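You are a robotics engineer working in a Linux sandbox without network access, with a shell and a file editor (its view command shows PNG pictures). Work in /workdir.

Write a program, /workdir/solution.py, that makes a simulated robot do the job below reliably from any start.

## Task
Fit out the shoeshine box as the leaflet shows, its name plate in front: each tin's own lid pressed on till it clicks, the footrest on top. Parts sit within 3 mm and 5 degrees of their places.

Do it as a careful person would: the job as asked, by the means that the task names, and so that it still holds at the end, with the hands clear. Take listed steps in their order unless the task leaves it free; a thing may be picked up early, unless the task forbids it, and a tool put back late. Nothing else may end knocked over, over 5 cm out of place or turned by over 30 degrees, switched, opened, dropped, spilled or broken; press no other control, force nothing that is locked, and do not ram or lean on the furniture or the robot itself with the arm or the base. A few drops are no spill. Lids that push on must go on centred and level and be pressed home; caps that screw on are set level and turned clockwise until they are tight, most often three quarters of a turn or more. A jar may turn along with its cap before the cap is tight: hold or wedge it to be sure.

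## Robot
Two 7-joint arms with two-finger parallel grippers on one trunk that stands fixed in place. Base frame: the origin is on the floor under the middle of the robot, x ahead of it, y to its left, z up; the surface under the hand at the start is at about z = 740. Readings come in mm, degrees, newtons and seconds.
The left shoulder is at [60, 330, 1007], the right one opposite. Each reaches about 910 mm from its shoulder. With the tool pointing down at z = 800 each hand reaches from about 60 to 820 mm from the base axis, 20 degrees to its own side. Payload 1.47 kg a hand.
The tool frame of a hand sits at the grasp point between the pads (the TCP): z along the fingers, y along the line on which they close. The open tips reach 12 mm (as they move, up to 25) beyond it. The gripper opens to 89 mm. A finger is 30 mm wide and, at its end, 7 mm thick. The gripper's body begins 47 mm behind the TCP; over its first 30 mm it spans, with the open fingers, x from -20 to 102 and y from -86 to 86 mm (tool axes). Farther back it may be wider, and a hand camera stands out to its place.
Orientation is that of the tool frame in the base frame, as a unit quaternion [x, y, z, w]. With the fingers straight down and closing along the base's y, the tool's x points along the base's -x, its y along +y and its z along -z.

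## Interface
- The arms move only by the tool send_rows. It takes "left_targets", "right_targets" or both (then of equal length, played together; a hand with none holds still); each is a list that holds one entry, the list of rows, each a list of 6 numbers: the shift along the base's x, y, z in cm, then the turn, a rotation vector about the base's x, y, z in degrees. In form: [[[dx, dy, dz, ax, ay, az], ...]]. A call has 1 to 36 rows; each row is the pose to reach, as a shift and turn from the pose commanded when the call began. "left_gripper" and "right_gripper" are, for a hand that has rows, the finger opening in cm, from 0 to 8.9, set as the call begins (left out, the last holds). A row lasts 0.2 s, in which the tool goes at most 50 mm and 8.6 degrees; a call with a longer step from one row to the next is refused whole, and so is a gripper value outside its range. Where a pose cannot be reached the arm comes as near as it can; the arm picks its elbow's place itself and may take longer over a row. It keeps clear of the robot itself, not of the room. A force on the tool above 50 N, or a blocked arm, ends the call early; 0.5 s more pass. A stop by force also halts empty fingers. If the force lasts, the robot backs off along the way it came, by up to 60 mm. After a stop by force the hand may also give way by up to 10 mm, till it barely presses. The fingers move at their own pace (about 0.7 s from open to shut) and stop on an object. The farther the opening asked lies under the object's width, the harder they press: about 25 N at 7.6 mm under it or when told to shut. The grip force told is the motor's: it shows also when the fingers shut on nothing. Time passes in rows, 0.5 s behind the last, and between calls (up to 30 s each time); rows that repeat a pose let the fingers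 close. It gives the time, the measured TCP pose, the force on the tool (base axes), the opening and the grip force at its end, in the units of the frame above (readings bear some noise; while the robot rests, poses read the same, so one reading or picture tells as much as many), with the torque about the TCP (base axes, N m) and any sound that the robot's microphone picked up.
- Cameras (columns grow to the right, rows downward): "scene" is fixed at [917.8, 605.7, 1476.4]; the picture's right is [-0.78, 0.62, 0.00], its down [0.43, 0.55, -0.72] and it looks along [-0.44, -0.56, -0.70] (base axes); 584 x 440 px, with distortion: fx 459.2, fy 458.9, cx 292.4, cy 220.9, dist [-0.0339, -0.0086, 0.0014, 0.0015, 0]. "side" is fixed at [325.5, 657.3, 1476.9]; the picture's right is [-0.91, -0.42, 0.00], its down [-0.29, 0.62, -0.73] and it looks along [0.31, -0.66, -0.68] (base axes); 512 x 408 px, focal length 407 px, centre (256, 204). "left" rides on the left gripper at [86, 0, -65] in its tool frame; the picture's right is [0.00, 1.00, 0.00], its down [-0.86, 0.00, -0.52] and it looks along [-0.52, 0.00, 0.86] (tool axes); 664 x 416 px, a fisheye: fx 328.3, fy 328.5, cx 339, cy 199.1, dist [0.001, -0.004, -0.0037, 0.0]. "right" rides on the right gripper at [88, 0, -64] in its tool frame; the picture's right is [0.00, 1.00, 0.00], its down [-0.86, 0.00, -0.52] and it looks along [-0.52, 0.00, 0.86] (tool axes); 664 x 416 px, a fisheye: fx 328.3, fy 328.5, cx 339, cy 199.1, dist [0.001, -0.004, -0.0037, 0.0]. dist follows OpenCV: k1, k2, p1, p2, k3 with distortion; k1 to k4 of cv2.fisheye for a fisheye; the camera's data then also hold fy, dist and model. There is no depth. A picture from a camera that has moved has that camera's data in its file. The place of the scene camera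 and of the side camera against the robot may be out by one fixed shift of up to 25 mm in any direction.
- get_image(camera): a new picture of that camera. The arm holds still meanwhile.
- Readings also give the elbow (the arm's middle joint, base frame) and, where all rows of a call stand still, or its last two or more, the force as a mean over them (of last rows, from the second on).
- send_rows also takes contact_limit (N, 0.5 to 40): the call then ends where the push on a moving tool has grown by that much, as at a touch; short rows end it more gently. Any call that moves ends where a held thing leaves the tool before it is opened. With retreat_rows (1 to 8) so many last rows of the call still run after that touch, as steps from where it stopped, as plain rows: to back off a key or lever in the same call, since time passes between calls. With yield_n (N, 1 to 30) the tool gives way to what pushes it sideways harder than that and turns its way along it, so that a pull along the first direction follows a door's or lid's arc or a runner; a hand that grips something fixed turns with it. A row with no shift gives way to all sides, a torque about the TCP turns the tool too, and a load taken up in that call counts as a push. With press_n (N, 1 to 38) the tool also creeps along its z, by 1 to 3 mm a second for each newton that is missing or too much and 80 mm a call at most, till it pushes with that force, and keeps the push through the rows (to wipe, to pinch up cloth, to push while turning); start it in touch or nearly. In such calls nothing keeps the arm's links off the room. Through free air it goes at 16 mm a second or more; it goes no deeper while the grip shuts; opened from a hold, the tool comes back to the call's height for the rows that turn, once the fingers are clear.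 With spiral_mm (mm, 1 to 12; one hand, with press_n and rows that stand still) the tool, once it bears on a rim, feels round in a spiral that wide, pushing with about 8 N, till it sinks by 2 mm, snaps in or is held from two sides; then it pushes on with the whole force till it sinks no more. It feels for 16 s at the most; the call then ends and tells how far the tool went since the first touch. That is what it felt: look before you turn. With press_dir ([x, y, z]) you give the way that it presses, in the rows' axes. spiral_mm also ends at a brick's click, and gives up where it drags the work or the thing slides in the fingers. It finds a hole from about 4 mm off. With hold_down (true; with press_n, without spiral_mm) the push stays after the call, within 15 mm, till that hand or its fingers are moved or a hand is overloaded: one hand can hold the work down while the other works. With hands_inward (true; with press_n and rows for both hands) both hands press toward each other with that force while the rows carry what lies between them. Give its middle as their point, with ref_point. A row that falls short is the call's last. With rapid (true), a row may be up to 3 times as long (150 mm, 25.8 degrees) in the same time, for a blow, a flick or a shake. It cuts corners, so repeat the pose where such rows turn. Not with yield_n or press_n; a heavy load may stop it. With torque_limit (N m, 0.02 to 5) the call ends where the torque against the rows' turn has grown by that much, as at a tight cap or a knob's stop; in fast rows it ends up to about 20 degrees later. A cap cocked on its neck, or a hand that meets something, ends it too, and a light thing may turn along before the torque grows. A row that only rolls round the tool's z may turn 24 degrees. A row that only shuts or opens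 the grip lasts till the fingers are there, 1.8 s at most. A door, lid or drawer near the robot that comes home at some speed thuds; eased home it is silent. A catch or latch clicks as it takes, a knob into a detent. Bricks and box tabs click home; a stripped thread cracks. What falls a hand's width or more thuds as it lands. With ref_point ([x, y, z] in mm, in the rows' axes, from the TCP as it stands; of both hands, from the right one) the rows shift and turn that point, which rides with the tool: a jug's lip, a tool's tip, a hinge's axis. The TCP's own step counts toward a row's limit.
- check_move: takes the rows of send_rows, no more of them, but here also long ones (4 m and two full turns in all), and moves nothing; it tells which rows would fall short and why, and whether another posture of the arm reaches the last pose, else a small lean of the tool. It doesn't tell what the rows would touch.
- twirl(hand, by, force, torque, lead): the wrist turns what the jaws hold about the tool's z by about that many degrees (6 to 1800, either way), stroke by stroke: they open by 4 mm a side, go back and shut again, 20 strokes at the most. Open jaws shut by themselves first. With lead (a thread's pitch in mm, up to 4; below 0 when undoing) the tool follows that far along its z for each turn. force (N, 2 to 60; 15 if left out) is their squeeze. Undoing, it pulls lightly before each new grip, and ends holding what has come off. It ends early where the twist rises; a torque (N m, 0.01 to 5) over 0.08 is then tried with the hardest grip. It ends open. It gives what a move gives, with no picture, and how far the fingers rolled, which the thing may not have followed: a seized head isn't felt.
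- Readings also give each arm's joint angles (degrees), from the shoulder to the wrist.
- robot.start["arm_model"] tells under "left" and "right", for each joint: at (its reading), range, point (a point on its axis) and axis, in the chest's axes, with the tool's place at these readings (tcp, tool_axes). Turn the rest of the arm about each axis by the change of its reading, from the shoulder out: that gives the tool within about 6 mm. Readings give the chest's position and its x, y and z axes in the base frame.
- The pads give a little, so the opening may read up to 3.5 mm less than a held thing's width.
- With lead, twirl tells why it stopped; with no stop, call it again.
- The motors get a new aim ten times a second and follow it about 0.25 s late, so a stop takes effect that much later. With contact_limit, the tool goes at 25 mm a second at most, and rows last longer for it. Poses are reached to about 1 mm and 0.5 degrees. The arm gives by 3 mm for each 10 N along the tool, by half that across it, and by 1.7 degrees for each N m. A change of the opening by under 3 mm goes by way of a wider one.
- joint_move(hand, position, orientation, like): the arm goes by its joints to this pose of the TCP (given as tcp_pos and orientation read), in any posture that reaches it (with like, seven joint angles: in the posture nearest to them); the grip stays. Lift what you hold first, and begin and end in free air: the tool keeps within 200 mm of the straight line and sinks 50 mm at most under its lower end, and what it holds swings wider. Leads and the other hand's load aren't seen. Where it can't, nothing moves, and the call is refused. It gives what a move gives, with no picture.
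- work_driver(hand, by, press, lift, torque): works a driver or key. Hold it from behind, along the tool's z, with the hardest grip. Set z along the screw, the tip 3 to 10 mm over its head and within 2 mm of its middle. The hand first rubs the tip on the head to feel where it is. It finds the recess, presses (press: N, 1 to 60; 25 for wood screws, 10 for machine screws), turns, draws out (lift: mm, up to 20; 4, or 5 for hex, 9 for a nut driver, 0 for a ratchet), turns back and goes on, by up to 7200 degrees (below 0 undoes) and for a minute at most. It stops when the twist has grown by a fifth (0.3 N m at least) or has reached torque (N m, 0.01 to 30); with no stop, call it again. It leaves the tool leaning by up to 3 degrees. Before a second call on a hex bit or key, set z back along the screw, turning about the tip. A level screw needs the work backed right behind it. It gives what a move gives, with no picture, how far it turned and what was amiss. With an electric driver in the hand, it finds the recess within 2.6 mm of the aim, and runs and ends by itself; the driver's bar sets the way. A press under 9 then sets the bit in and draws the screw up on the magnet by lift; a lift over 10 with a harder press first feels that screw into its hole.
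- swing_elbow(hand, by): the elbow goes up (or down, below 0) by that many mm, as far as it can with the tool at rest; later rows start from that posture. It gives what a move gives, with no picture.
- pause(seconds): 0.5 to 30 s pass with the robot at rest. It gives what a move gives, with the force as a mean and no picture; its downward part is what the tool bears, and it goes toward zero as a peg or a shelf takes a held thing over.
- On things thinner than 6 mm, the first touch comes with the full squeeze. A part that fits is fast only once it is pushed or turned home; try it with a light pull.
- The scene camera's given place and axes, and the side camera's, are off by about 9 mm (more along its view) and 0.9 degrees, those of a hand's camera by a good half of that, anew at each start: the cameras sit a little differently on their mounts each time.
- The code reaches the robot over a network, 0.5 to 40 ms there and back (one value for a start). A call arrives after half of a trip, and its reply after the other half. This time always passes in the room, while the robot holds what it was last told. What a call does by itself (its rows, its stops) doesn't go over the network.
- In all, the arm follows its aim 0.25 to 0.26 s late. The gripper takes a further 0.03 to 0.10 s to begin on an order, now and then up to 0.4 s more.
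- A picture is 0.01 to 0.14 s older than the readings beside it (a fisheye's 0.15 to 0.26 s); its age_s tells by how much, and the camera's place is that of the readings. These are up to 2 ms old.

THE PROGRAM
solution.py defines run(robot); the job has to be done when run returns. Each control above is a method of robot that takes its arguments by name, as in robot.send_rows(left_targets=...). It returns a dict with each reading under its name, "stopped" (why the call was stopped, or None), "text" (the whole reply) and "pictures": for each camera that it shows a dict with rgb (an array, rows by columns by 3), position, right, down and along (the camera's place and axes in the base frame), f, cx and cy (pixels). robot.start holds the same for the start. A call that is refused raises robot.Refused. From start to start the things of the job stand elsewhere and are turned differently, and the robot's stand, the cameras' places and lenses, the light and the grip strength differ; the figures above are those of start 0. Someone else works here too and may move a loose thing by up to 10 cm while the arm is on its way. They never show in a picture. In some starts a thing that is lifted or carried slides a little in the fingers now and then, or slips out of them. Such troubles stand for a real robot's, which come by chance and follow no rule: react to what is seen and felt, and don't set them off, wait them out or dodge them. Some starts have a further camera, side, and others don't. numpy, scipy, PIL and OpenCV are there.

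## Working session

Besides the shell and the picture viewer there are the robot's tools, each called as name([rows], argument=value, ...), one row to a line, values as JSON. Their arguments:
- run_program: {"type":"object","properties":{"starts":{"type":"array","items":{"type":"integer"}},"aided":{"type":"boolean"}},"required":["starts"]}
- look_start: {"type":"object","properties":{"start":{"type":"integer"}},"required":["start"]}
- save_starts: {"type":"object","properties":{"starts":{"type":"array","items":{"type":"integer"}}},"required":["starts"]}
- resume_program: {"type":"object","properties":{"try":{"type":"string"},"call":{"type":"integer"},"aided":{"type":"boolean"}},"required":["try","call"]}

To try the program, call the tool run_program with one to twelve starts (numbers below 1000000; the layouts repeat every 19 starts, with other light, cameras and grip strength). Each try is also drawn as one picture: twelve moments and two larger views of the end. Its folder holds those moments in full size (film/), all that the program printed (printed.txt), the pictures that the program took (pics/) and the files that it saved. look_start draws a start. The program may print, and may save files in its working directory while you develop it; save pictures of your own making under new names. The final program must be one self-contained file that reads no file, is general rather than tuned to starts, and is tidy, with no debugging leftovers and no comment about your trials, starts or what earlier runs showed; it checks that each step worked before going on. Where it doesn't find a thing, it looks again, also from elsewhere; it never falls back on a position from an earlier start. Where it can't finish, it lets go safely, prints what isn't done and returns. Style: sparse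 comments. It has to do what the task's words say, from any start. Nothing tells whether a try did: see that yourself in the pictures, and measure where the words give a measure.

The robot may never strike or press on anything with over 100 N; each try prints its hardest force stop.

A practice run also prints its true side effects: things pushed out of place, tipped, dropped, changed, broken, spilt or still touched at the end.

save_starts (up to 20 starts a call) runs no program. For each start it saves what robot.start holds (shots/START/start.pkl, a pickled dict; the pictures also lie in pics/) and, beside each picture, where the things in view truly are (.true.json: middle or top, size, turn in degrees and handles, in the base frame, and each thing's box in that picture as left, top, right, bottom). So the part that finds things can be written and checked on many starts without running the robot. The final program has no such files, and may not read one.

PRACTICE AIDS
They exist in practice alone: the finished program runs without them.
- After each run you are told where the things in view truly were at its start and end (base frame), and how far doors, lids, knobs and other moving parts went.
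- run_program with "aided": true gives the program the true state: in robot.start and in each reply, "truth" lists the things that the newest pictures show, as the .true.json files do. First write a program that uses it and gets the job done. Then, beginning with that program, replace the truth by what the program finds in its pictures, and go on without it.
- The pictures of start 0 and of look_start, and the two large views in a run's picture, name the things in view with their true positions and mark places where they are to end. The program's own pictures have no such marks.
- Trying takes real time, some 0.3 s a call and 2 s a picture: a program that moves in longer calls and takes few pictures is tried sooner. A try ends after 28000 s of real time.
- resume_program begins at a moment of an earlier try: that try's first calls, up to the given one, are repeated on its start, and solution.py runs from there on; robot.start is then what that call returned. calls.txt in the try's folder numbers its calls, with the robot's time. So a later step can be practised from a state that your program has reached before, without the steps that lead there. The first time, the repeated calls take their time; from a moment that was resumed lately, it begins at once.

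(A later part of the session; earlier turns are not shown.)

```bash
cd /workdir && cat src/d_arm.py src/e_plan.py
```

```text
# ---------------------------------------------------------------- an arm

DOWN = np.diag([-1.0, 1, -1])
CAMERA, CLEAR_SIGHT = np.array([86, 0, -65]), np.array([-0.36, 0, 0.93])


def facing(azimuth, pitch=0.0):
    """Fingers down with the camera towards an azimuth, leaning that way by the pitch."""
    return rot(0, 0, azimuth + 180) @ rot(0, pitch, 0) @ DOWN


class Arm:
    def __init__(self, robot, side, latest):
        self.robot, self.side, self.latest = robot, side, latest
        self.sign = 1 if side == 'left' else -1
        self.shoulder = np.add(latest['chest position'], latest['arm_model'][side]['point'][0])
        self.rest = pose((380, 450 * self.sign, 1020), facing(0))
        self.mount = np.zeros(6)
        self.held = self.grasp = None
        self.shunned, self.clicked = [], False

    @property
    def tool(self):
        return pose(self.latest[f'{self.side}_tcp_pos'],
                    Rotation.from_quat(self.latest[f'{self.side}_orientation']).as_matrix())

    @property
    def width(self):
        return float(self.latest[f'{self.side}_gripper_width'])

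    @property
    def twisted(self):
        return abs(self.latest[f'{self.side}_joint angles'][2]) > 60

    def wrist(self, tools):
        """Estimates of the reach to spare, the wrist's bend, its roll, and how far the bend points from downward."""
        z = tools[..., :3, 2]
        flange = tools[..., :3, 3] - 246.8 * z - self.shoulder
        along = np.sum(flange * z, -1)
        span = np.hypot(np.linalg.norm(flange - z * along[..., None], axis=-1) - 76, along)
        droop = np.arccos(np.clip((span ** 2 + 351 ** 2 - 298 ** 2) / (702 * span), -1, 1)) + 0.22
        pitch = np.maximum(np.arcsin(unit(flange)[..., 2]) - droop, -0.9)[..., None]
        forearm = unit(flange * (1, 1, 0)) * np.cos(pitch) + Z * np.sin(pitch)
        x, y = (np.sum(forearm * tools[..., :3, k], -1) for k in (0, 1))
        sway = angle(np.cross(forearm, z), np.cross(Z, forearm))
        return 648.9 - span, angle(forearm, z), np.degrees(np.arctan2(-y, x)), sway

    def strain(self, tools, rise=0):
        """A cost for how awkward the poses are; inf where the arm can't take them."""
        slack, bend, roll, _ = self.wrist(tools)
        slack = np.minimum(slack, self.wrist(raised(tools, rise))[0])
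        tilt = angle(tools[..., :3, 2], -Z)
        flange = tools[..., :3, 3] - 246.8 * tools[..., :3, 2]
        across = -self.sign * flange[..., 1]
        cost = ((tilt / 50) ** 2 + (roll / 140) ** 4 + (np.maximum(22 - slack, 0) / 13) ** 2
                + (np.maximum(40 - bend, 0) / 15) ** 2 + np.maximum(across + 100, 0) / 250)
        able = ((slack > 5) & (slack < 420) & (abs(roll) < 150) & (bend > 14) & (tilt < 100)
                & (across < 220) & (flange[..., 0] > 200))
        for T in self.shunned:
            able &= (np.linalg.norm((tools - T)[..., :3, 3], axis=-1) > 12) | (abs(tools - T)[..., :3, :3].max((-1, -2)) > 0.2)
        return np.where(able, cost, np.inf)

    def drawn_in(self, tools, spare=10):
        """The poses, shifted towards the shoulder as far as is needed to reach them."""
        for _ in range(3):
            lack = np.maximum(spare - self.wrist(tools)[0], 0)[..., None]
            tools = pose(lack * unit((self.shoulder - backed(tools, 246.8)[..., :3, 3]) * (1, 1, 0))) @ tools
        return tools

    def line(self, a, b, step=45, turn=8):
        """Poses after a up to b, rolling the way that keeps the wrist off its stop."""
        swing = unit(np.cross(a[:3, 2], b[:3, 2])) * angle(a[:3, 2], b[:3, 2])
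        first, swung, last = self.wrist(np.array([a, pose(b[:3, 3], rot(swing) @ a[:3, :3]), b]))[2]
        twist = last - first - wrap(swung - first)
        n = int(max(np.linalg.norm((b - a)[:3, 3]) / step, np.hypot(np.linalg.norm(swing), twist) / turn)) + 1
        t = np.arange(1, n + 1)[:, None] / n
        return list(pose(a[:3, 3] + t * (b - a)[:3, 3], rot(t * swing) @ a[:3, :3] @ rot(t * twist * Z)))

    def skin(self):
        """Points over the hand and what it holds, which may swing a little, in the tool's frame."""
        points = [HAND_SKIN, finger_skin(self.width)[::2]]
        if self.held:
            shape = self.held.shape
            outline = np.r_[shape.corners, shape.edges[::5, :3]]
            points += [apply(spin(0, swing, 0) @ inv(self.grasp.T), outline) for swing in (-5, 5)]
        return np.concatenate(points)

    def route(self, start, end, relief):
        """Poses that go up from the start, over all that is in the way, and down to the end."""
        across = np.array([start] + self.line(start, end, 35))
        for _ in range(2):
            height = across[:, 2, 3] + relief.lift(across, self.skin(), 16, 18)
            height = np.minimum(np.maximum.accumulate(height), np.maximum.accumulate(height[::-1])[::-1])
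            k = np.arange(len(height))
            across[:, 2, 3] = (height - 15 * abs(k - k[:, None])).max(1)
            across = self.drawn_in(across, 4)
        return [across[0], *across, across[-1], across[-1], *self.line(across[-1], end, 20)]

    def rows(self, poses):
        start, rows, last = self.tool, [], np.zeros(3)
        for T in poses:
            turn = turn_of(T @ inv(start))
            last = min((turn + 360 * k * unit(turn) for k in (0, -1, 1)), key=lambda v: np.linalg.norm(v - last))
            rows.append([*map(float, (T - start)[:3, 3] / 10), *map(float, last)])
        return {f'{self.side}_targets': [rows]}

    def can_follow(self, way):
        poses = [self.tool]
        for T in way:
            poses += self.line(poses[-1], T, 300, 45)
        return 'short' not in self.robot.check_move(**self.rows(poses[1:37]))['text']

    def listen(self, reply):
        self.clicked |= 'snap' in reply['text'] or 'click' in reply['text']
        return reply

    def note(self, reply):
        self.latest.update(self.listen(reply))
        if self.held:
            self.held.T = self.tool @ inv(self.grasp.T)
            if 'left the tool' in (reply['stopped'] or '') or self.width < 0.5 * self.grasp.width:
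                part, self.held = self.held, None
                self.grip(self.width + 10)
                raise Dropped(part)
        return reply

    def send(self, poses, **options):
        """One call along the poses; tells whether it got to their end."""
        reply = self.note(self.robot.send_rows(**self.rows(poses), **options))
        return not reply['stopped'] and 'out of reach' not in reply['text']

    def go(self, way, step=45, **options):
        poses = [self.tool]
        for T in way:
            poses += self.line(poses[-1], T, step)
        for k in range(1, len(poses), 20):
            if not self.send(poses[k:k + 20], **options):
                return False
        return True

    def travel(self, end, relief, **options):
        if not self.go(self.route(self.tool, end, relief) + [end], 30 if self.held else 45, **options):
            self.shunned.append(end)
            self.go([self.drawn_in(raised(self.tool, max(self.rest[2, 3] - self.tool[2, 3], 0)), 4)], 20)
            self.home()
            raise Trouble(f'the {self.side} arm was held up on its way')

    def feel(self, end, force=4, step=5):
        """Moves gently towards a pose; tells whether it got there without touching anything."""
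        return self.go([end], step, contact_limit=force)

    def reach(self, end, tolerance, points=np.zeros((1, 3))):
        """Feels its way to a pose and corrects it till the points of the tool's frame are where they should be."""
        for _ in range(5):
            if not self.feel(end, 5):
                return False
            if np.linalg.norm(placed(self.tool - end, points) * (1, 1, 0.6), axis=1).max() < tolerance:
                break
        return True

    def foot(self):
        """The lowest corners of the held part, in the tool's frame."""
        corners = self.held.shape.corners * (self.held.kind not in ROUND)
        return apply(inv(self.grasp.T), corners[corners[:, 2] == 0])

    def set_down(self, tool):
        """Lowers the held part till it stands, and again if that is not quite on the spot; tells whether it is down."""
        for attempt in range(4):
            if attempt:
                self.go([raised(self.tool, 2), raised(tool, rest + 2)], 2)
            self.feel(raised(tool, -8), 3, 1.5)
            rest = (self.tool - tool)[2, 3]
            if np.linalg.norm(placed(self.tool - tool, self.foot())[:, :2].mean(0)) < 0.8:
                break
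        return rest < 12

    def insert(self, tool, entry):
        """Lowers the held part into its slots; where it catches, tries the likeliest spot not tried yet."""
        spots = np.moveaxis(np.mgrid[-8:8.1:0.25, -8:8.1:0.25], 0, -1)
        closing = unit(tool[:2, 1])
        odds = np.exp(-0.5 * (spots @ closing / 0.9) ** 2) / (1 + (spots @ (closing[::-1] * (1, -1)) / 1.5) ** 2)
        aim, level, rim = tool, entry, entry
        for _ in range(32):
            entered = self.feel(raised(aim, level - 6), 3, 1.2)
            # The chamfer of a socket leads a post in, given a firmer push.
            chamfer = self.held.kind == 'post' and (self.tool - tool)[2, 3] < rim - 0.8
            for _ in range(2 * (entered or chamfer)):
                self.feel(raised(aim, -8), 8, 3)
            rest, misses = (self.tool - tool)[2, 3], placed(self.tool - tool, self.foot())[:, :2]
            if rest < 7.5:
                return rest > -5
            near = np.exp(-0.5 * np.sum((spots - misses.mean(0)) ** 2, -1))
            if rest < level - 6:
                odds, rim = near, rest
            elif chamfer:
                odds *= 0.1 + np.sqrt(near)
            odds *= 1 - 0.8 * (abs(spots[..., None, :] - misses).max((-1, -2)) < 0.9)
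            level, rim = min(level, rest), max(rim, rest)
            aim = pose((*spots.reshape(-1, 2)[gaussian_filter(odds, 2).argmax()], 0)) @ tool
            clear = 3 + (rim if chamfer else rest)
            self.go([raised(self.tool, clear - rest), raised(aim, clear)], 3)
        return False

    def push(self, tool, forces):
        """Presses down at a pose, each time harder, till something clicks; tells whether it did."""
        self.clicked = False
        for force in forces:
            if not self.clicked:
                self.feel(raised(tool, -10), force, 3)
        return self.clicked

    def opening(self, width):
        return {f'{self.side}_gripper': float(np.clip(width, 0, 89)) / 10}

    def grip(self, width):
        self.send([self.tool], **self.opening(width))

    def let_go(self, gap, back=45):
        self.held = None
        self.grip(self.width + 2 * gap)
        self.go([self.drawn_in(backed(self.tool, back), 3)], 12)

    def home(self):
        self.note(self.robot.joint_move(
            hand=self.side, position=self.rest[:3, 3].tolist(), like=[-20, -25, 0, 130, 0, 75, -20],
            orientation=Rotation.from_matrix(self.rest[:3, :3]).as_quat().tolist()))

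    def photo(self):
        picture = self.listen(self.robot.get_image(camera=self.side))['pictures'][self.side]
        return View(picture, self.mount, self.tool, self.width)

# ---------------------------------------------------------------- choosing grasps

def crowding(tools, widths, relief):
    """A cost for how near the hands come to things (inf where they touch), and how far each finger may open."""
    cost, gaps = np.full(len(tools), np.inf), np.zeros(len(tools))
    free = relief.lift(tools, HAND_SKIN, 16, 4) == 0
    for width in np.unique(widths[free]):
        k = np.flatnonzero(free & (widths == width))
        k = k[relief.lift(tools[k], finger_skin(width), 0, 0.7) == 0]
        for gap, margin, price in ((7, 4, 0), (3, 3, 0.5), (2.5, 2, 1.5), (2, 1, 2.5), (2, 0, 4)):
            fits = relief.lift(tools[k], finger_skin(width + 2 * gap), margin, 0.7) == 0
            cost[k[fits]], gaps[k[fits]], k = price, gap, k[~fits]
    return cost, gaps


class Stances:
    """For each arm and grasp, the easiest way to have the hand at a part that lies at T."""

    def __init__(self, arms, part, T, grasps, relief, rise=20, leans=(0,)):
        # A divider in its rails follows a hand that leans a little, which lengthens the reach.
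        slants = np.array([nudged(np.eye(4), np.r_[0, 0, 0, lean * Y], Z * 30) for lean in leans])
        turns = (slants[:, None] @ twins(part.kind)).reshape(-1, 4, 4)
        tools = T @ turns[:, None] @ np.array([g.T for g in grasps])
        cost = np.array([arm.strain(tools, rise) for arm in arms])
        cost += np.repeat(np.abs(leans) / 6, len(turns) // len(leans))[:, None]
        able, gaps = np.isfinite(cost).any(0), np.zeros(tools.shape[:2])
        widths = np.broadcast_to([g.width for g in grasps], able.shape)
        crowd, gaps[able] = crowding(tools[able], widths[able], relief)
        cost[:, able] += crowd
        best = cost.argmin(1)
        self.T, self.cost, self.turn, self.gap = T, cost.min(1), turns[best], gaps[best, np.arange(len(grasps))]


def free_places(part, lie, relief, count):
    """Poses on level, empty ground where the part could be set aside."""
    chance = np.random.default_rng(2)
    spots = np.c_[chance.uniform(340, 700, 3000), chance.normal(0, 170, 3000), np.zeros(3000)]
    poses = pose(spots, rot(np.outer(chance.integers(12, size=3000) * 30, Z)) @ lie) @ pose(-part.shape.centre)
    points = placed(poses, np.r_[part.shape.corners, part.shape.edges[::5, :3]])
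    high, low = relief.under(points, 24).max(1), relief.under(points, -10).min(1)
    poses[:, 2, 3] += high - points[..., 2].min(1)
    return poses[(high - low < 0.5) & (high < BOARD_Z + 0.5) & (abs(spots[:, 1]) < 380)][:count]


def rough_pinches(part, seed, count=2000):
    """Random pinches from above that would hold a part as it lies: the tool's poses, the widths and costs."""
    chance = np.random.default_rng(seed)
    points = apply(part.T, chance.permutation(np.r_[part.shape.edges[:, :3], part.shape.faces[::4, :3]])[:900])
    y = chance.choice(np.concatenate((part.T @ twins(part.kind))[:, :3, :3].swapaxes(1, 2)), 3 * count)
    y = unit(y + np.outer(chance.normal(size=len(y)) * chance.random(len(y)) * 0.35, Z))
    y = y[abs(y[:, 2]) < 0.6][:count]
    z = (rot(y * chance.normal(0, 25, (len(y), 1))) @ unit(y * y[:, 2:] - Z)[..., None])[..., 0]
    R = np.stack([np.cross(y, z), y, z], -1)
    tips = chance.choice(points, len(y)) + chance.uniform(-2, 2, y.shape) + 15 * R[..., 0] * np.clip(3 * R[:, 2:, 0], -1, 1)
    along, across, deep = np.moveaxis((points - tips[:, None]) @ R, -1, 0)
    on_pads = (abs(along) < 13) & (deep < -2) & (deep > -28)
    ends, spots, counts = [], [], []
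    for side in (-1, 1):
        ends.append(np.where(abs(along) < 15, side * across, -99).max(1))
        touch = on_pads & (side * across > ends[-1][:, None] - 0.5)
        counts.append(touch.sum(1))
        spots.append(np.stack([np.sum(v * touch, 1) / np.maximum(counts[-1], 1) for v in (along, deep)], 1))
    widths, skew = np.ceil(np.sum(ends, 0)), np.linalg.norm(spots[0] - spots[1], axis=1)
    good = ((np.min(counts, 0) > 1) & (widths > 5) & (widths < 72) & (skew < 0.4 * widths)
            & ~((abs(along) < 45) & (deep < -60)).any(1))
    widths, tips = np.clip(widths, 0, 89), tips + y * (ends[1] - ends[0])[:, None] / 2
    lever = np.linalg.norm((tips + R[..., 0] * spots[0][:, :1] - part.centre)[:, :2], axis=1)
    cost = lever / 20 + 12 / (1 + np.min(counts, 0))
    return pose(tips - z * tip_of(widths)[:, None], R)[good], widths[good], cost[good]


def way_out(part, relief):
    """The straight shift, on the level or up a slope, that brings a part furthest clear of all round it."""
    lengthwise = heading(part.T[:3, np.ptp(part.shape.corners, axis=0).argmax()])
    steps = np.arange(0, 111, 2)[:, None]
    shifts = steps[..., None] * rot(np.outer(lengthwise + np.arange(0, 360, 10), Z))[:, :, 0]
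    points = apply(part.T, part.shape.surface[::3])
    points = points[relief.under(points, -1) < points[:, 2] + 5] + shifts[..., None, :]
    climb = np.maximum((relief.under(points, -2) - points[..., 2]).max(-1), 0)
    blocked = np.cumsum(np.diff(climb, axis=0, prepend=climb[:1]) > 4, 0) > 0
    hemmed = [relief.under(points, margin) > points[..., 2] + climb[..., None] + 1.5 for margin in (3, 8, 16, 24)]
    far = np.linalg.norm((part.centre + shifts - Meeting.POINT)[..., :2], axis=-1)
    cost = np.mean(hemmed, (0, -1)) + 0.001 * far + 0.0007 * steps + 8e-6 * part.shape.radius ** 2 * climb
    return shifts.reshape(-1, 3)[np.argmin(cost + (steps < 4) + 9 * blocked)]


class Meeting:
    """Where one arm can pass a part, held by one grasp, to the other arm's grasp."""
    POINT = np.array([480, 0, 950])

    def __init__(self, giver, taker, part, held, taken):
        self.cost = np.inf
        hand = Shape([block(*spans, 'unknown') for spans in HAND] + finger_bodies(held.width)
                     + finger_bodies(held.width + 14), 0)
        skin = np.r_[HAND_SKIN, finger_skin(taken.width), finger_skin(taken.width + 14)]
        azimuth, tilt, roll = np.mgrid[-45:46:15, 30:91:15, 0:360:15].reshape(3, -1)
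        R = rot(np.outer(azimuth - 90 * giver.sign, Z)) @ rot(np.outer(-tilt, Y)) @ DOWN @ rot(np.outer(roll, Z))
        poses = pose(self.POINT, R @ held.T[:3, :3].T) @ pose(-part.shape.centre)

        def strain(arm, tools):
            return arm.strain(tools) + (arm.wrist(tools)[3] / 90) ** 4

        giving = strain(giver, poses @ held.T)
        for turn in twins(part.kind)[::6 if part.kind in ROUND else 1]:
            tools = poses @ turn @ taken.T
            cost = np.where(tools[:, 1, 2] * giver.sign > 0.35, giving + strain(taker, tools), np.inf)
            if cost.min() < self.cost and hand.material_at(apply(inv(held.T) @ turn @ taken.T, skin), 6).max() < 0:
                self.cost, self.T, self.turn = cost.min(), poses[cost.argmin()], turn


class Plan:
    """The next move of the cheapest way to bring a part to its goal (to any free place, if that is None).

    Without a holder it is a pick; with one it is the goal, a free place, or a meeting with the other arm.
    """
    SET_ASIDE, HAND_OVER = 5, 6

    def __init__(self, arms, part, goal, relief, stands, holder=None):
        grasps = GRASPS[part.name] + ([Grasp(holder.grasp.T, holder.grasp.width, np.inf)] if holder else [])
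        self.arms, self.part, self.grasps = arms, part, grasps
        self.own = np.array([g.cost for g in grasps])
        self.to_go, self.moves = np.full((2, len(grasps)), np.inf), {}
        if holder:
            first = np.full_like(self.to_go, np.inf)
            first[arms.index(holder), -1] = 0
        else:
            upright = part.kind == 'divider' and part.T[2, 2] > 0.95
            self.start = Stances(arms, part, part.T, grasps, relief, 20, (0, -5, 5, -9, 9) if upright else (0,))
            first = self.start.cost + self.own
        if goal is not None:
            self.offer(Stances(arms, part, goal, grasps, relief, 50), 0)
        if np.isfinite(first).any() and (first + self.to_go).min() > (first.min() + self.SET_ASIDE + 1):
            self.add_detours(relief, [*stands, *free_places(part, LIES[part.kind][0], relief, 30)], goal is None, first)
        a, k = np.unravel_index((first + self.to_go).argmin(), first.shape)
        self.cost, self.index = (first + self.to_go)[a, k], (a, k)
        self.arm, self.grasp, self.move = arms[a], grasps[k], self.moves.get((a, k))

    def offer(self, stances, rest):
        for index in zip(*np.nonzero(stances.cost + rest < self.to_go)):
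            self.to_go[index], self.moves[index] = stances.cost[index] + rest, stances

    def add_detours(self, relief, places, anywhere, first):
        arms, part, grasps = self.arms, self.part, self.grasps
        places = [Stances(arms, part, T, grasps, relief) for T in places]
        meetings = {}
        for attempt in range(4):
            for place in places:
                self.offer(place, 0 if anywhere else (place.cost + self.own + self.to_go).min() + self.SET_ASIDE)
            if attempt == 1 and (first + self.to_go).min() > 16:
                square = [k for k, g in enumerate(grasps) if abs(g.T[:3, 2]).max() > 0.999 or g.cost == np.inf]
                meetings = {(a, k, j): Meeting(arms[a], arms[1 - a], part, grasps[k], grasps[j])
                            for a, k, j in itertools.product((0, 1), square, square) if grasps[j].cost < np.inf}
            for (a, k, j), meeting in meetings.items():
                cost = 0.3 * meeting.cost + self.own[j] + self.to_go[1 - a, j] + self.HAND_OVER
                if cost < self.to_go[a, k]:
                    self.to_go[a, k], self.moves[a, k], meeting.grasp = cost, meeting, grasps[j]

    def pose_at(self, stances):
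        """The tool's pose and the fingers' gap for the chosen arm and grasp."""
        return stances.T @ stances.turn[self.index] @ self.grasp.T, stances.gap[self.index]

    def next_pose(self):
        """Where the hand goes with the part."""
        return self.move.T @ self.grasp.T if isinstance(self.move, Meeting) else self.pose_at(self.move)[0]
```

```bash
cd /workdir && ls runs | tail -30; grep -h "taken" runs/02[3-9]*/log.txt | sed -E 's/ +/ /g' | cut -c1-150 | head -70
```

```text
024_start79
024_start80
024_start81
025_start82
025_start83
025_start84
025_start85
026_start86
026_start87
026_start88
026_start89
026_start90
026_start91
026_start92
026_start93
026_start94
026_start95
026_start96
026_start97
027_start87
027_start94
028_start87
028_start94
029_start100
029_start101
029_start102
029_start103
029_start98
029_start99
030_start101
 hold prior err [-1.2 -1. 0.1] tilt 0.2/0 | fit 0.76 err [0.8 0.9 2.9] tilt 1.8/0 taken pic 98
 hold prior err [-0.4 -0.1 6. ] tilt 0.1/1 | fit 0.74 err [ 0.7 -1.1 3.4] tilt 0.3/1 taken pic 58
 hold prior err [-1.2 0.9 -1.4] tilt 0.1/3 | fit 0.80 err [ 1. -1.3 1.1] tilt 3.5/3 taken pic 127
 hold prior err [-0.3 0.1 -0.9] tilt 0.2/0 | fit 0.84 err [ 0.8 -1.7 1.4] tilt 13.0/0 taken pic 169
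 hold prior err [-4.9 0.3 -0.2] tilt 0.2/3 | fit 0.76 err [0.7 0.3 1.6] tilt 2.0/3 taken pic 205
 hold prior err [-0.1 1.4 -1.7] tilt 44.8/46 | fit 0.64 err [-0.1 0.8 0.9] tilt 46.5/46 taken pic 255
 hold prior err [-0.5 0.1 -1. ] tilt 0.4/1 | fit 0.72 err [0.2 0.9 1.5] tilt 1.2/1 taken pic 200
 hold prior err [-0.3 0.2 -1.7] tilt 0.1/2 | fit 0.70 err [-0.7 0.4 1.2] tilt 3.5/2 taken pic 221
 hold prior err [2.8 8.9 8.9] tilt 45.4/46 | fit 0.67 err [-1.3 -0.3 -0.1] tilt 46.0/46 taken pic 83
 hold prior err [0.5 3.3 3.5] tilt 44.7/45 | fit 0.66 err [-0.7 0.1 0.3] tilt 44.9/45 taken pic 115
 hold prior err [-0.8 4.6 -4.7] tilt 44.9/45 | fit 0.55 err [-0.3 0.2 -0.2] tilt 45.0/45 taken pic 129
 hold prior err [ 1.2 0.4 -0.2] tilt 0.4/8 | fit 0.85 err [2.3 0.4 2.4] tilt 8.2/8 taken pic 145
 hold prior err [0.2 0.6 0.5] tilt 0.4/4 | fit 0.82 err [0.9 0.6 1.9] tilt 4.3/4 taken pic 157
 hold prior err [-0.3 -0.2 -0.8] tilt 0.1/1 | fit 0.80 err [ 1.1 -1.6 1.9] tilt 2.4/1 taken pic 67
 hold prior err [-0.8 -0.3 -4.5] tilt 0.2/0 | fit 0.77 err [-0.6 -0.2 -0.1] tilt 1.6/0 taken pic 90
 hold prior err [ 0. 0.8 -0.9] tilt 0.1/0 | fit 0.69 err [ 0.9 -0.1 1.6] tilt 3.0/0 taken pic 79
 hold prior err [ 0.2 0.7 -1. ] tilt 0.0/1 | fit 0.77 err [-0.1 1. 2. ] tilt 1.3/1 taken pic 82
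 hold prior err [ 0.2 0.4 -0.2] tilt 0.3/0 | fit 0.74 err [ 1.9 -1.3 2.3] tilt 1.9/0 taken pic 50
 hold prior err [ 0.5 0.4 -0.2] tilt 0.1/0 | fit 0.77 err [ 2.7 -1.8 2.9] tilt 3.2/0 taken pic 58
 hold prior err [-0.4 0.3 -0.1] tilt 0.5/1 | fit 0.74 err [ 2.2 -2.3 2.8] tilt 2.7/1 taken pic 69
```

```bash
cd /workdir && cat src/c_view.py | sed -n 1,330p
```

```text
# ---------------------------------------------------------------- pictures

HUE_LOW, HUE_STEP, HUE_CELLS = np.array([-0.9, -0.7, 2.4]), np.array([0.0125, 0.0175, 0.15]), (200, 130, 24)


def hue(rgb):
    r, g, b = np.moveaxis(np.log(np.maximum(rgb, 0) + 6), -1, 0)
    return np.stack([r - g, g - b, (r + g + b) / 3], -1)


def colour_table():
    """Log likelihood of each colour under each material."""
    axes = [low + step * np.arange(n) for low, step, n in zip(HUE_LOW, HUE_STEP, HUE_CELLS)]
    t = np.linspace(-1, 1, 41)
    share = np.exp(-2 * t * t) / np.exp(-2 * t * t).sum()
    table = []
    for *colours, stray in COLOURS.values():
        line = hue(np.stack([np.interp(t, (-1, 0, 1), c) for c in np.transpose(colours)], 1))
        bells = [np.exp(-0.5 * ((axis - line[:, k, None]) / s) ** 2) / (2.5 * s)
                 for k, (axis, s) in enumerate(zip(axes, (stray, 1.3 * stray, 0.2)))]
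        table.append(np.log(np.einsum('t,ti,tj,tk->ijk', share, *bells, optimize=True) + 0.3).ravel())
    return np.array([np.max(table, 0) - 0.5] + table, np.float32)


LIKELIHOOD, CHANCE = colour_table(), np.random.default_rng(1)


class View:
    """A fisheye picture; mount holds the camera's shift and turn against its given place."""

    def __init__(self, picture, mount, tool, width):
        self.picture, self.mount, self.tool = picture, mount, tool
        u, _, v = np.linalg.svd(np.array([picture['right'], picture['down'], picture['along']], float).T)
        self.given = pose(picture['position'], u @ v)
        self.focus = np.array([picture['f'], picture.get('fy', picture['f'])])
        self.middle = np.array([picture['cx'], picture['cy']])
        self.lens = [float(k) for k in picture['dist']]
        self.rgb = cv2.GaussianBlur(picture['rgb'].astype(np.float32), (0, 0), 0.7)
        self.rgb *= 110 / np.median(self.rgb[::4, ::4])
        self.hand = Thing('hand', Shape(finger_bodies(width), 0), tool)
        self.cells = self.grain = None
        self.balance = np.ones(3)
        self.place()

    def place(self, step=0.0):
        fix = self.mount + step
        self.T = self.given @ pose(fix[:3], rot(fix[3:]))
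        self.eye, self.layers, self.backdrop = self.T[:3, 3], {}, None

    def _bend(self, t):
        k, t2 = self.lens, t * t
        return 1 + t2 * (k[0] + t2 * (k[1] + t2 * (k[2] + t2 * k[3])))

    def pixels(self, x, y, z):
        r = np.sqrt(x * x + y * y) + 1e-6
        t = np.minimum(np.arctan2(r, z), 1.5)
        scale = t * self._bend(t) / r
        return (x * scale * float(self.focus[0]) + float(self.middle[0]),
                y * scale * float(self.focus[1]) + float(self.middle[1]))

    def project(self, points):
        return np.stack(self.pixels(*((points - self.eye) @ self.T[:3, :3]).T), -1)

    def rays(self, pixels):
        m = (pixels - self.middle) / self.focus
        t = d = np.linalg.norm(m, axis=-1) + 1e-9
        for _ in range(4):
            t = d / self._bend(t)
        return np.c_[m * (np.sin(t) / d)[:, None], np.cos(t)] @ self.T[:3, :3].T

    def shows(self, pixels):
        size = np.array(self.rgb.shape[1::-1])
        return ((pixels > 4) & (pixels < size - 5)).all(-1) & (np.linalg.norm(pixels - self.middle, axis=-1) < 325)

    def set_backdrop(self, things):
        """Notes, at half size, what the known things leave unexplained in the picture."""
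        key = [(id(t), t.T.tobytes()) for t in things]
        if key == self.backdrop:
            return
        rgb = self.rgb[::2, ::2]
        if not self.layers:
            grid = np.mgrid[:rgb.shape[0], :rgb.shape[1]][::-1].reshape(2, -1).T * 2.0
            self.grid = self.rays(grid).astype(np.float32)
            self.free = np.where(self.shows(grid), cast([self.hand], self.eye, self.grid, 3.0)[0], 0)
        self.depth, material = self.free.astype(np.float32), np.zeros(len(self.free), int)
        for k, thing in zip(key, things):
            if k not in self.layers:
                depth, kind = cast([thing], self.eye, self.grid)
                hit = np.flatnonzero(depth < np.inf)
                self.layers[k] = hit, depth[hit].astype(np.float32), kind[hit].astype(np.uint8)
            hit, depth, kind = self.layers[k]
            front = depth < self.depth[hit]
            self.depth[hit[front]], material[hit[front]] = depth[front], kind[front]
        self.layers, self.backdrop = {k: self.layers[k] for k in key}, key
        rgb = rgb.reshape(-1, 3)
        ground = np.flatnonzero(np.isin(material, (1, 2, 3)) & (self.depth < 550))[::5]
        if len(ground) > 200:
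            ground = ground[material[ground] < 3] if np.sum(material[ground] < 3) > 500 else ground
            ratio = np.array([c[1] for c in COLOURS.values()])[material[ground] - 1] / (rgb[ground] + 1)
            self.balance = np.median(ratio / ratio[:, 1:2], 0) * np.median(ratio[:, 1])
        cells = np.clip(np.rint((hue(rgb * self.balance) - HUE_LOW) / HUE_STEP), 0, np.array(HUE_CELLS) - 1).astype(int)
        self.cells = np.ravel_multi_index(cells.T, HUE_CELLS)
        self.explained = LIKELIHOOD[material, self.cells]

    def gain(self, material, at):
        return np.clip(LIKELIHOOD[material, self.cells[at]] - self.explained[at], -2.5, 2.5)

    def edge_grain(self):
        """Strength and doubled angle of the edge at each pixel, as a vector."""
        if self.grain is None:
            tinted = 2.5 * self.rgb - 1.5 * self.rgb.mean(2, keepdims=True)
            level = self.rgb.mean(2, keepdims=True) + 60
            gx, gy = (cv2.Sobel(tinted, -1, k, 1 - k, scale=0.125) / level for k in (1, 0))
            grain = np.dstack([(gx * gx - gy * gy).sum(2), 2 * (gx * gy).sum(2)])
            power = (gx * gx + gy * gy).sum(2)
            grain /= (0.5 * (power + cv2.dilate(power, np.ones((5, 5)))) + 0.05 ** 2)[..., None]
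            self.grain = cv2.GaussianBlur(grain, (0, 0), 1.0).reshape(-1, 2).T.copy()
        return self.grain

    def locate(self, x, y, z):
        """For points in the camera's frame: their pixel, its half-size cell, and whether they are in sight."""
        u, v = self.pixels(x, y, z)
        h, w = self.rgb.shape[:2]
        at = (np.clip(v * 0.5 + 0.5, 0, (h - 1) // 2).astype(int) * ((w + 1) // 2)
              + np.clip(u * 0.5 + 0.5, 0, (w - 1) // 2).astype(int))
        return u, v, at, (self.depth[at] + 5) ** 2 > x * x + y * y + z * z

    def edges_in_sight(self, thing, others):
        """The thing's edge samples that show, their pixels and their normals in the picture."""
        edges = thing.shape.edges
        to_eye = apply(inv(thing.T), self.eye) - edges[:, :3]
        a, b = (np.sum(edges[:, k:k + 3] * to_eye, 1) > 0 for k in (6, 9))
        edges = edges[(a ^ b) | (a & b & (edges[:, 12] > 0))]
        points = apply(thing.T, edges[:, :3])
        pixels = self.project(points)
        along = self.project(apply(thing.T, edges[:, :3] + edges[:, 3:6])) - pixels
        far, rays = np.linalg.norm(points - self.eye, axis=1), unit(points - self.eye)
        keep = self.shows(pixels) & (np.linalg.norm(along, axis=1) * far > 0.25 * self.focus[0])
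        edges, pixels, along, far, rays = (v[keep] for v in (edges, pixels, along, far, rays))
        keep = ((cast([thing] + [o for o in others if o is not thing], self.eye, rays)[0] > far - 1.5)
                & (cast([self.hand], self.eye, rays, 2.0)[0] > far))
        return edges[keep], pixels[keep], unit(along[keep]) @ [[0, 1], [-1, 0]]

    def edge_near(self, pixels, normals, spread):
        """The likeliest edge across each point: its offset along the normal and its weight."""
        steps = np.arange(-np.ceil(2.5 * spread) - 2, np.ceil(2.5 * spread) + 2.1, 0.5)
        line = pixels[:, None] + steps[:, None] * normals[:, None]
        profile = sum(cv2.remap(self.rgb, (line + k * normals[:, None, ::-1] * (1, -1)).astype(np.float32),
                                None, cv2.INTER_CUBIC, borderMode=cv2.BORDER_REPLICATE) for k in (-1.3, 0, 1.3)) / 3
        change = profile[:, 2:] - profile[:, :-2]
        slope = np.linalg.norm(change, axis=2) + np.linalg.norm(change - change.mean(2, keepdims=True), axis=2)
        slope /= profile[:, 1:-1].mean(2) + 60
        before, peak, after = slope[:, :-2], slope[:, 1:-1], slope[:, 2:]
        offset = steps[2:-2] + 0.25 * (before - after) / np.minimum(before - 2 * peak + after, -1e-9)
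        weight = np.where((peak > before) & (peak >= after), peak ** 2 / (peak ** 2 + 0.06 ** 2), 0)
        best = (weight * np.exp(-0.5 * (steps[2:-2] / spread) ** 2)).argmax(1)[:, None]
        weight = np.take_along_axis(weight, best, 1)[:, 0]
        return np.take_along_axis(offset, best, 1)[:, 0] * (weight > 0), weight


# How freely a fit may shift a thing along, and turn it about, three axes.
FREE = np.array([5, 5, 2, 3, 3, 5])
RESTING = np.array([5, 5, 0.003, 0.002, 0.002, 5])
IN_HAND = np.array([0.3, 0.02, 0.3, 0.02, 0.3, 0.02])
MOUNT_SPREAD = np.array([5, 5, 8, 0.5, 0.5, 0.5])
MOUNT_TRIM = np.array([0.1, 0.1, 0.001, 0.001, 0.001, 0.001])


def fit(thing, views, others, spreads=(4, 2.5, 1.5, 1), freedom=FREE, axes=np.eye(3), mounts=(), play=MOUNT_SPREAD):
    """Moves the thing (and the listed camera mounts) till its edges lie on those in the views.

    Returns the share of its outline that the pictures bear out.
    """
    start, about, step, support = thing.T, thing.centre, np.zeros(6), 0.0
    given, prior = np.concatenate([step, *mounts]), 1 / np.r_[freedom, np.tile(play, len(mounts))] ** 2
    for spread in spreads:
        rows, misses, weights = [], [], []
        for view in views:
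            edges, pixels, normals = view.edges_in_sight(thing, others)
            if len(edges) < 4:
                continue
            points = apply(thing.T, edges[:, :3])
            zoom = max(1, 220 / np.median(np.linalg.norm(points - view.eye, axis=1)))
            pull = np.stack([np.sum((view.project(points + 0.1 * e) - pixels) * normals, 1) * 10 for e in np.eye(3)], 1)
            row = np.zeros((len(points), len(prior)))
            row[:, :6] = np.c_[pull @ axes, np.radians(np.cross(points - thing.centre, pull)) @ axes]
            for k, mount in enumerate(mounts):
                if mount is view.mount:
                    R = view.T[:3, :3]
                    row[:, 6 * k + 6:6 * k + 12] = -np.c_[pull @ R, np.radians(np.cross(points - view.eye, pull)) @ R]
            offset, weight = view.edge_near(pixels, normals, spread * zoom)
            rows.append(row / zoom)
            misses.append(offset / zoom)
            weights.append(weight)
        if not rows:
            return 0.0
        rows, misses, weights = np.concatenate(rows), np.concatenate(misses), np.concatenate(weights)
        now, change = np.concatenate([step, *mounts]) - given, np.zeros(len(prior))
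        for _ in range(6):
            w = weights / (1 + ((misses - rows @ change) / (0.6 * spread)) ** 2) ** 2
            change = np.linalg.solve(rows.T @ (rows * w[:, None]) + np.diag(prior), rows.T @ (w * misses) - prior * now)
        support = np.mean(weights * np.exp(-0.5 * ((misses - rows @ change) / 0.8) ** 2))
        step += change[:6]
        thing.T = nudged(start, np.r_[axes @ step[:3], axes @ step[3:]], about)
        for k, mount in enumerate(mounts):
            mount += change[6 * k + 6:6 * k + 12]
        for view in views if mounts else ():
            view.place()
    return support


def best_fit(thing, starts, views, others, spreads, freedom):
    """Fits copies of a thing from several starts; returns the best support and that copy."""
    copies = [Thing(thing.name, thing.shape, T) for T in starts]
    return max(((fit(copy, views, others, spreads, freedom), copy) for copy in copies), key=lambda result: result[0])


def measure(thing, views, others):
    """Fits a thing as it would rest on the others, unless a free fit is far better."""
    others = [o for o in others if o is not thing]
    views = [v for v in views if np.linalg.norm(v.eye - thing.centre) < 500]
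    relief, start = Relief(others), thing.T
    results = [(0.7 * fit(thing, views, others, (3, 2, 1.5, 1)), thing.T)]
    for thing.T in (start, thing.T):
        for spreads in ((3, 2), (1.5, 1)):
            thing.T = relief.settled(thing.shape, thing.T)
            support = fit(thing, views, others, spreads, RESTING)
        results.append((support, thing.T))
    support, thing.T = max(results, key=lambda result: result[0])
    return support


def notches_shown(divider, views, others):
    """Above zero if the views show gaps where the pose has the notches, and none across from them."""
    notches, mouth = NOTCHES[divider.name]
    inward = np.sign(20 - mouth)
    samples = np.array([[x, y, mouth + inward * depth, *normal] for y in notches for x, depth, normal in
                        [(x, 0, -inward * Z) for x in (-1, 0, 1)] + [(3 * s, d, s * X) for s in (-1, 1) for d in (4, 9, 14)]])
    samples = np.r_[samples, samples * (1, 1, -1, 1, 1, -1) + (0, 0, 40, 0, 0, 0)]
    sign, total = np.repeat((1, -1), len(samples) // 2), 0.0
    points, normals, along = apply(divider.T, samples[:, :3]), samples[:, 3:] @ divider.T[:3, :3].T, 8 * divider.T[:3, 1]
    for view in views:
        far, rays = np.linalg.norm(points - view.eye, axis=1), unit(points - view.eye)
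        pixels = np.array([view.project(points + k * along) for k in (-1, 0, 1)], np.float32)
        seen = view.shows(pixels).all(0) & (cast([view.hand, *others], view.eye, rays)[0] > far + 1)
        before, at, after = cv2.remap(view.rgb, pixels, None, cv2.INTER_LINEAR)
        gap = np.minimum(*(np.linalg.norm(at - side, axis=1) / (np.linalg.norm(side, axis=1) + 30) for side in (before, after)))
        total += np.sum(seen * sign * np.maximum(-np.sum(rays * normals, 1) - 0.2, 0) * (200 / far) ** 2
                        * (np.minimum(gap, 0.25) - 0.08))
    return total


def top_shown(thing, views, others):
    """Above zero if a tin or lid shows polish or lettering where the pose has its top, and none on its underside."""
    disc = np.mgrid[-15:16, -15:16, :1].reshape(3, -1).T
    disc, total = disc[np.linalg.norm(disc, axis=1) < 15], 0.0
    for view in views:
        slant, far = unit(view.eye - thing.centre) @ thing.T[:3, 2], np.linalg.norm(view.eye - thing.centre)
        points = apply(thing.T, disc + thing.shape.centre * (1 + np.sign(slant)))
        pixels = view.project(points).astype(np.float32)
        seen = view.shows(pixels) & (cast([view.hand, *others], view.eye, unit(points - view.eye), 2.0)[0] > far - 25)
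        if abs(slant) < 0.5 or far > 340 or seen.mean() < 0.5:
            continue
        sharp, soft = (cv2.remap(rgb, pixels[None, seen], None, cv2.INTER_LINEAR)[0] * view.balance
                       for rgb in (view.rgb, cv2.GaussianBlur(view.rgb, (0, 0), 660 / far)))
        if thing.kind == 'lid' or 'closed' in thing.name:
            top = np.percentile(abs(sharp - soft).mean(1), 75) > 5
        else:
            red, _, blue = np.median(sharp, 0)
            top = blue < max(52, 0.76 * red)
        total += slant * (1.5 if top else -1) * (200 / far) ** 2
    return total


def tell_ends(thing, views, others):
    """Turns a nearly symmetric part end for end if the views bear that out better; tells whether it did."""
    if thing.kind not in MIDDLES:
        return False
    flip = nudged(np.eye(4), np.array([0, 0, 0, 0, 180, 0]), Z * MIDDLES[thing.kind])
    # A tin on edge mirrors the wood, so there its bands have to tell.
    if thing.kind in ('divider', 'lid') or thing.kind == 'tin' and abs(thing.T[2, 2]) > 0.5:
        wrong = (notches_shown if thing.kind == 'divider' else top_shown)(thing, views, others) < 0
    else:
        edges = thing.shape.edges
        odd = KDTree(edges[:, :3]).query(apply(flip, edges[:, :3]))[0] > 2.2
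        colour, outline, _ = rate(thing.shape, np.array([thing.T, thing.T @ flip]), views, edges=edges[odd])
        wrong = np.argmax(outline + 0.1 * colour)
    if wrong:
        thing.T = thing.T @ flip
    return wrong


def rate(shape, poses, views, detail=1.0, edges=None):
    """How well colours and edges in the views bear out each pose, and how much of it they show."""
    pick = np.random.default_rng(0)
    share = np.cumsum(shape.faces[:, 6])
    count = int(160 * detail)
    faces = shape.faces[np.searchsorted(share, (np.arange(count) + pick.random(count)) / count * share[-1])]
    edges = shape.edges if edges is None else edges
    edges = pick.permutation(edges)[:int(detail * min(len(edges), 900) * (detail > 0.4))]
    faces, edges = faces.astype(np.float32), edges.astype(np.float32)
    colour, outline, sight = np.zeros((3, len(poses)))
    for view in views:
        centres = poses[:, :3, :3] @ shape.centre + poses[:, :3, 3]
        far = np.linalg.norm(centres - view.eye, axis=1)
        near = np.flatnonzero((far < 520) & (angle(centres - view.eye, view.T[:3, 2])
                                             < 52 + np.degrees(shape.radius / far)))
        if not len(near):
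            continue
        T = (inv(view.T) @ poses[near]).astype(np.float32)
        eye = -np.einsum('nji,nj->ni', T[:, :3, :3], T[:, :3, 3])
        trust = np.minimum(1, (300 / far[near]) ** 2)

        def towards(samples, k):
            return eye @ samples[:, k:k + 3].T - np.sum(samples[:, :3] * samples[:, k:k + 3], 1)

        def seen_from(points, mask):
            return [(T[:, k, :3] @ points.T + T[:, k, 3:])[mask] for k in range(3)]

        slant = towards(faces, 3) / far[near, None]
        i, j = np.nonzero(slant > 0)
        _, _, at, seen = view.locate(*seen_from(faces[:, :3], slant > 0))
        area = slant[i, j] * seen
        colour[near] += trust * np.bincount(i, area * view.gain(faces[j, 7].astype(int), at), len(near)) * 4 / count
        in_sight = np.bincount(i, area, len(near)) / np.maximum(np.bincount(i, slant[i, j], len(near)), 1e-6)
        sight[near] += trust * in_sight
        if len(edges):
            a, b = towards(edges, 6) > 0, towards(edges, 9) > 0
            drawn = (a ^ b) | (a & b & (edges[:, 12] > 0))
```

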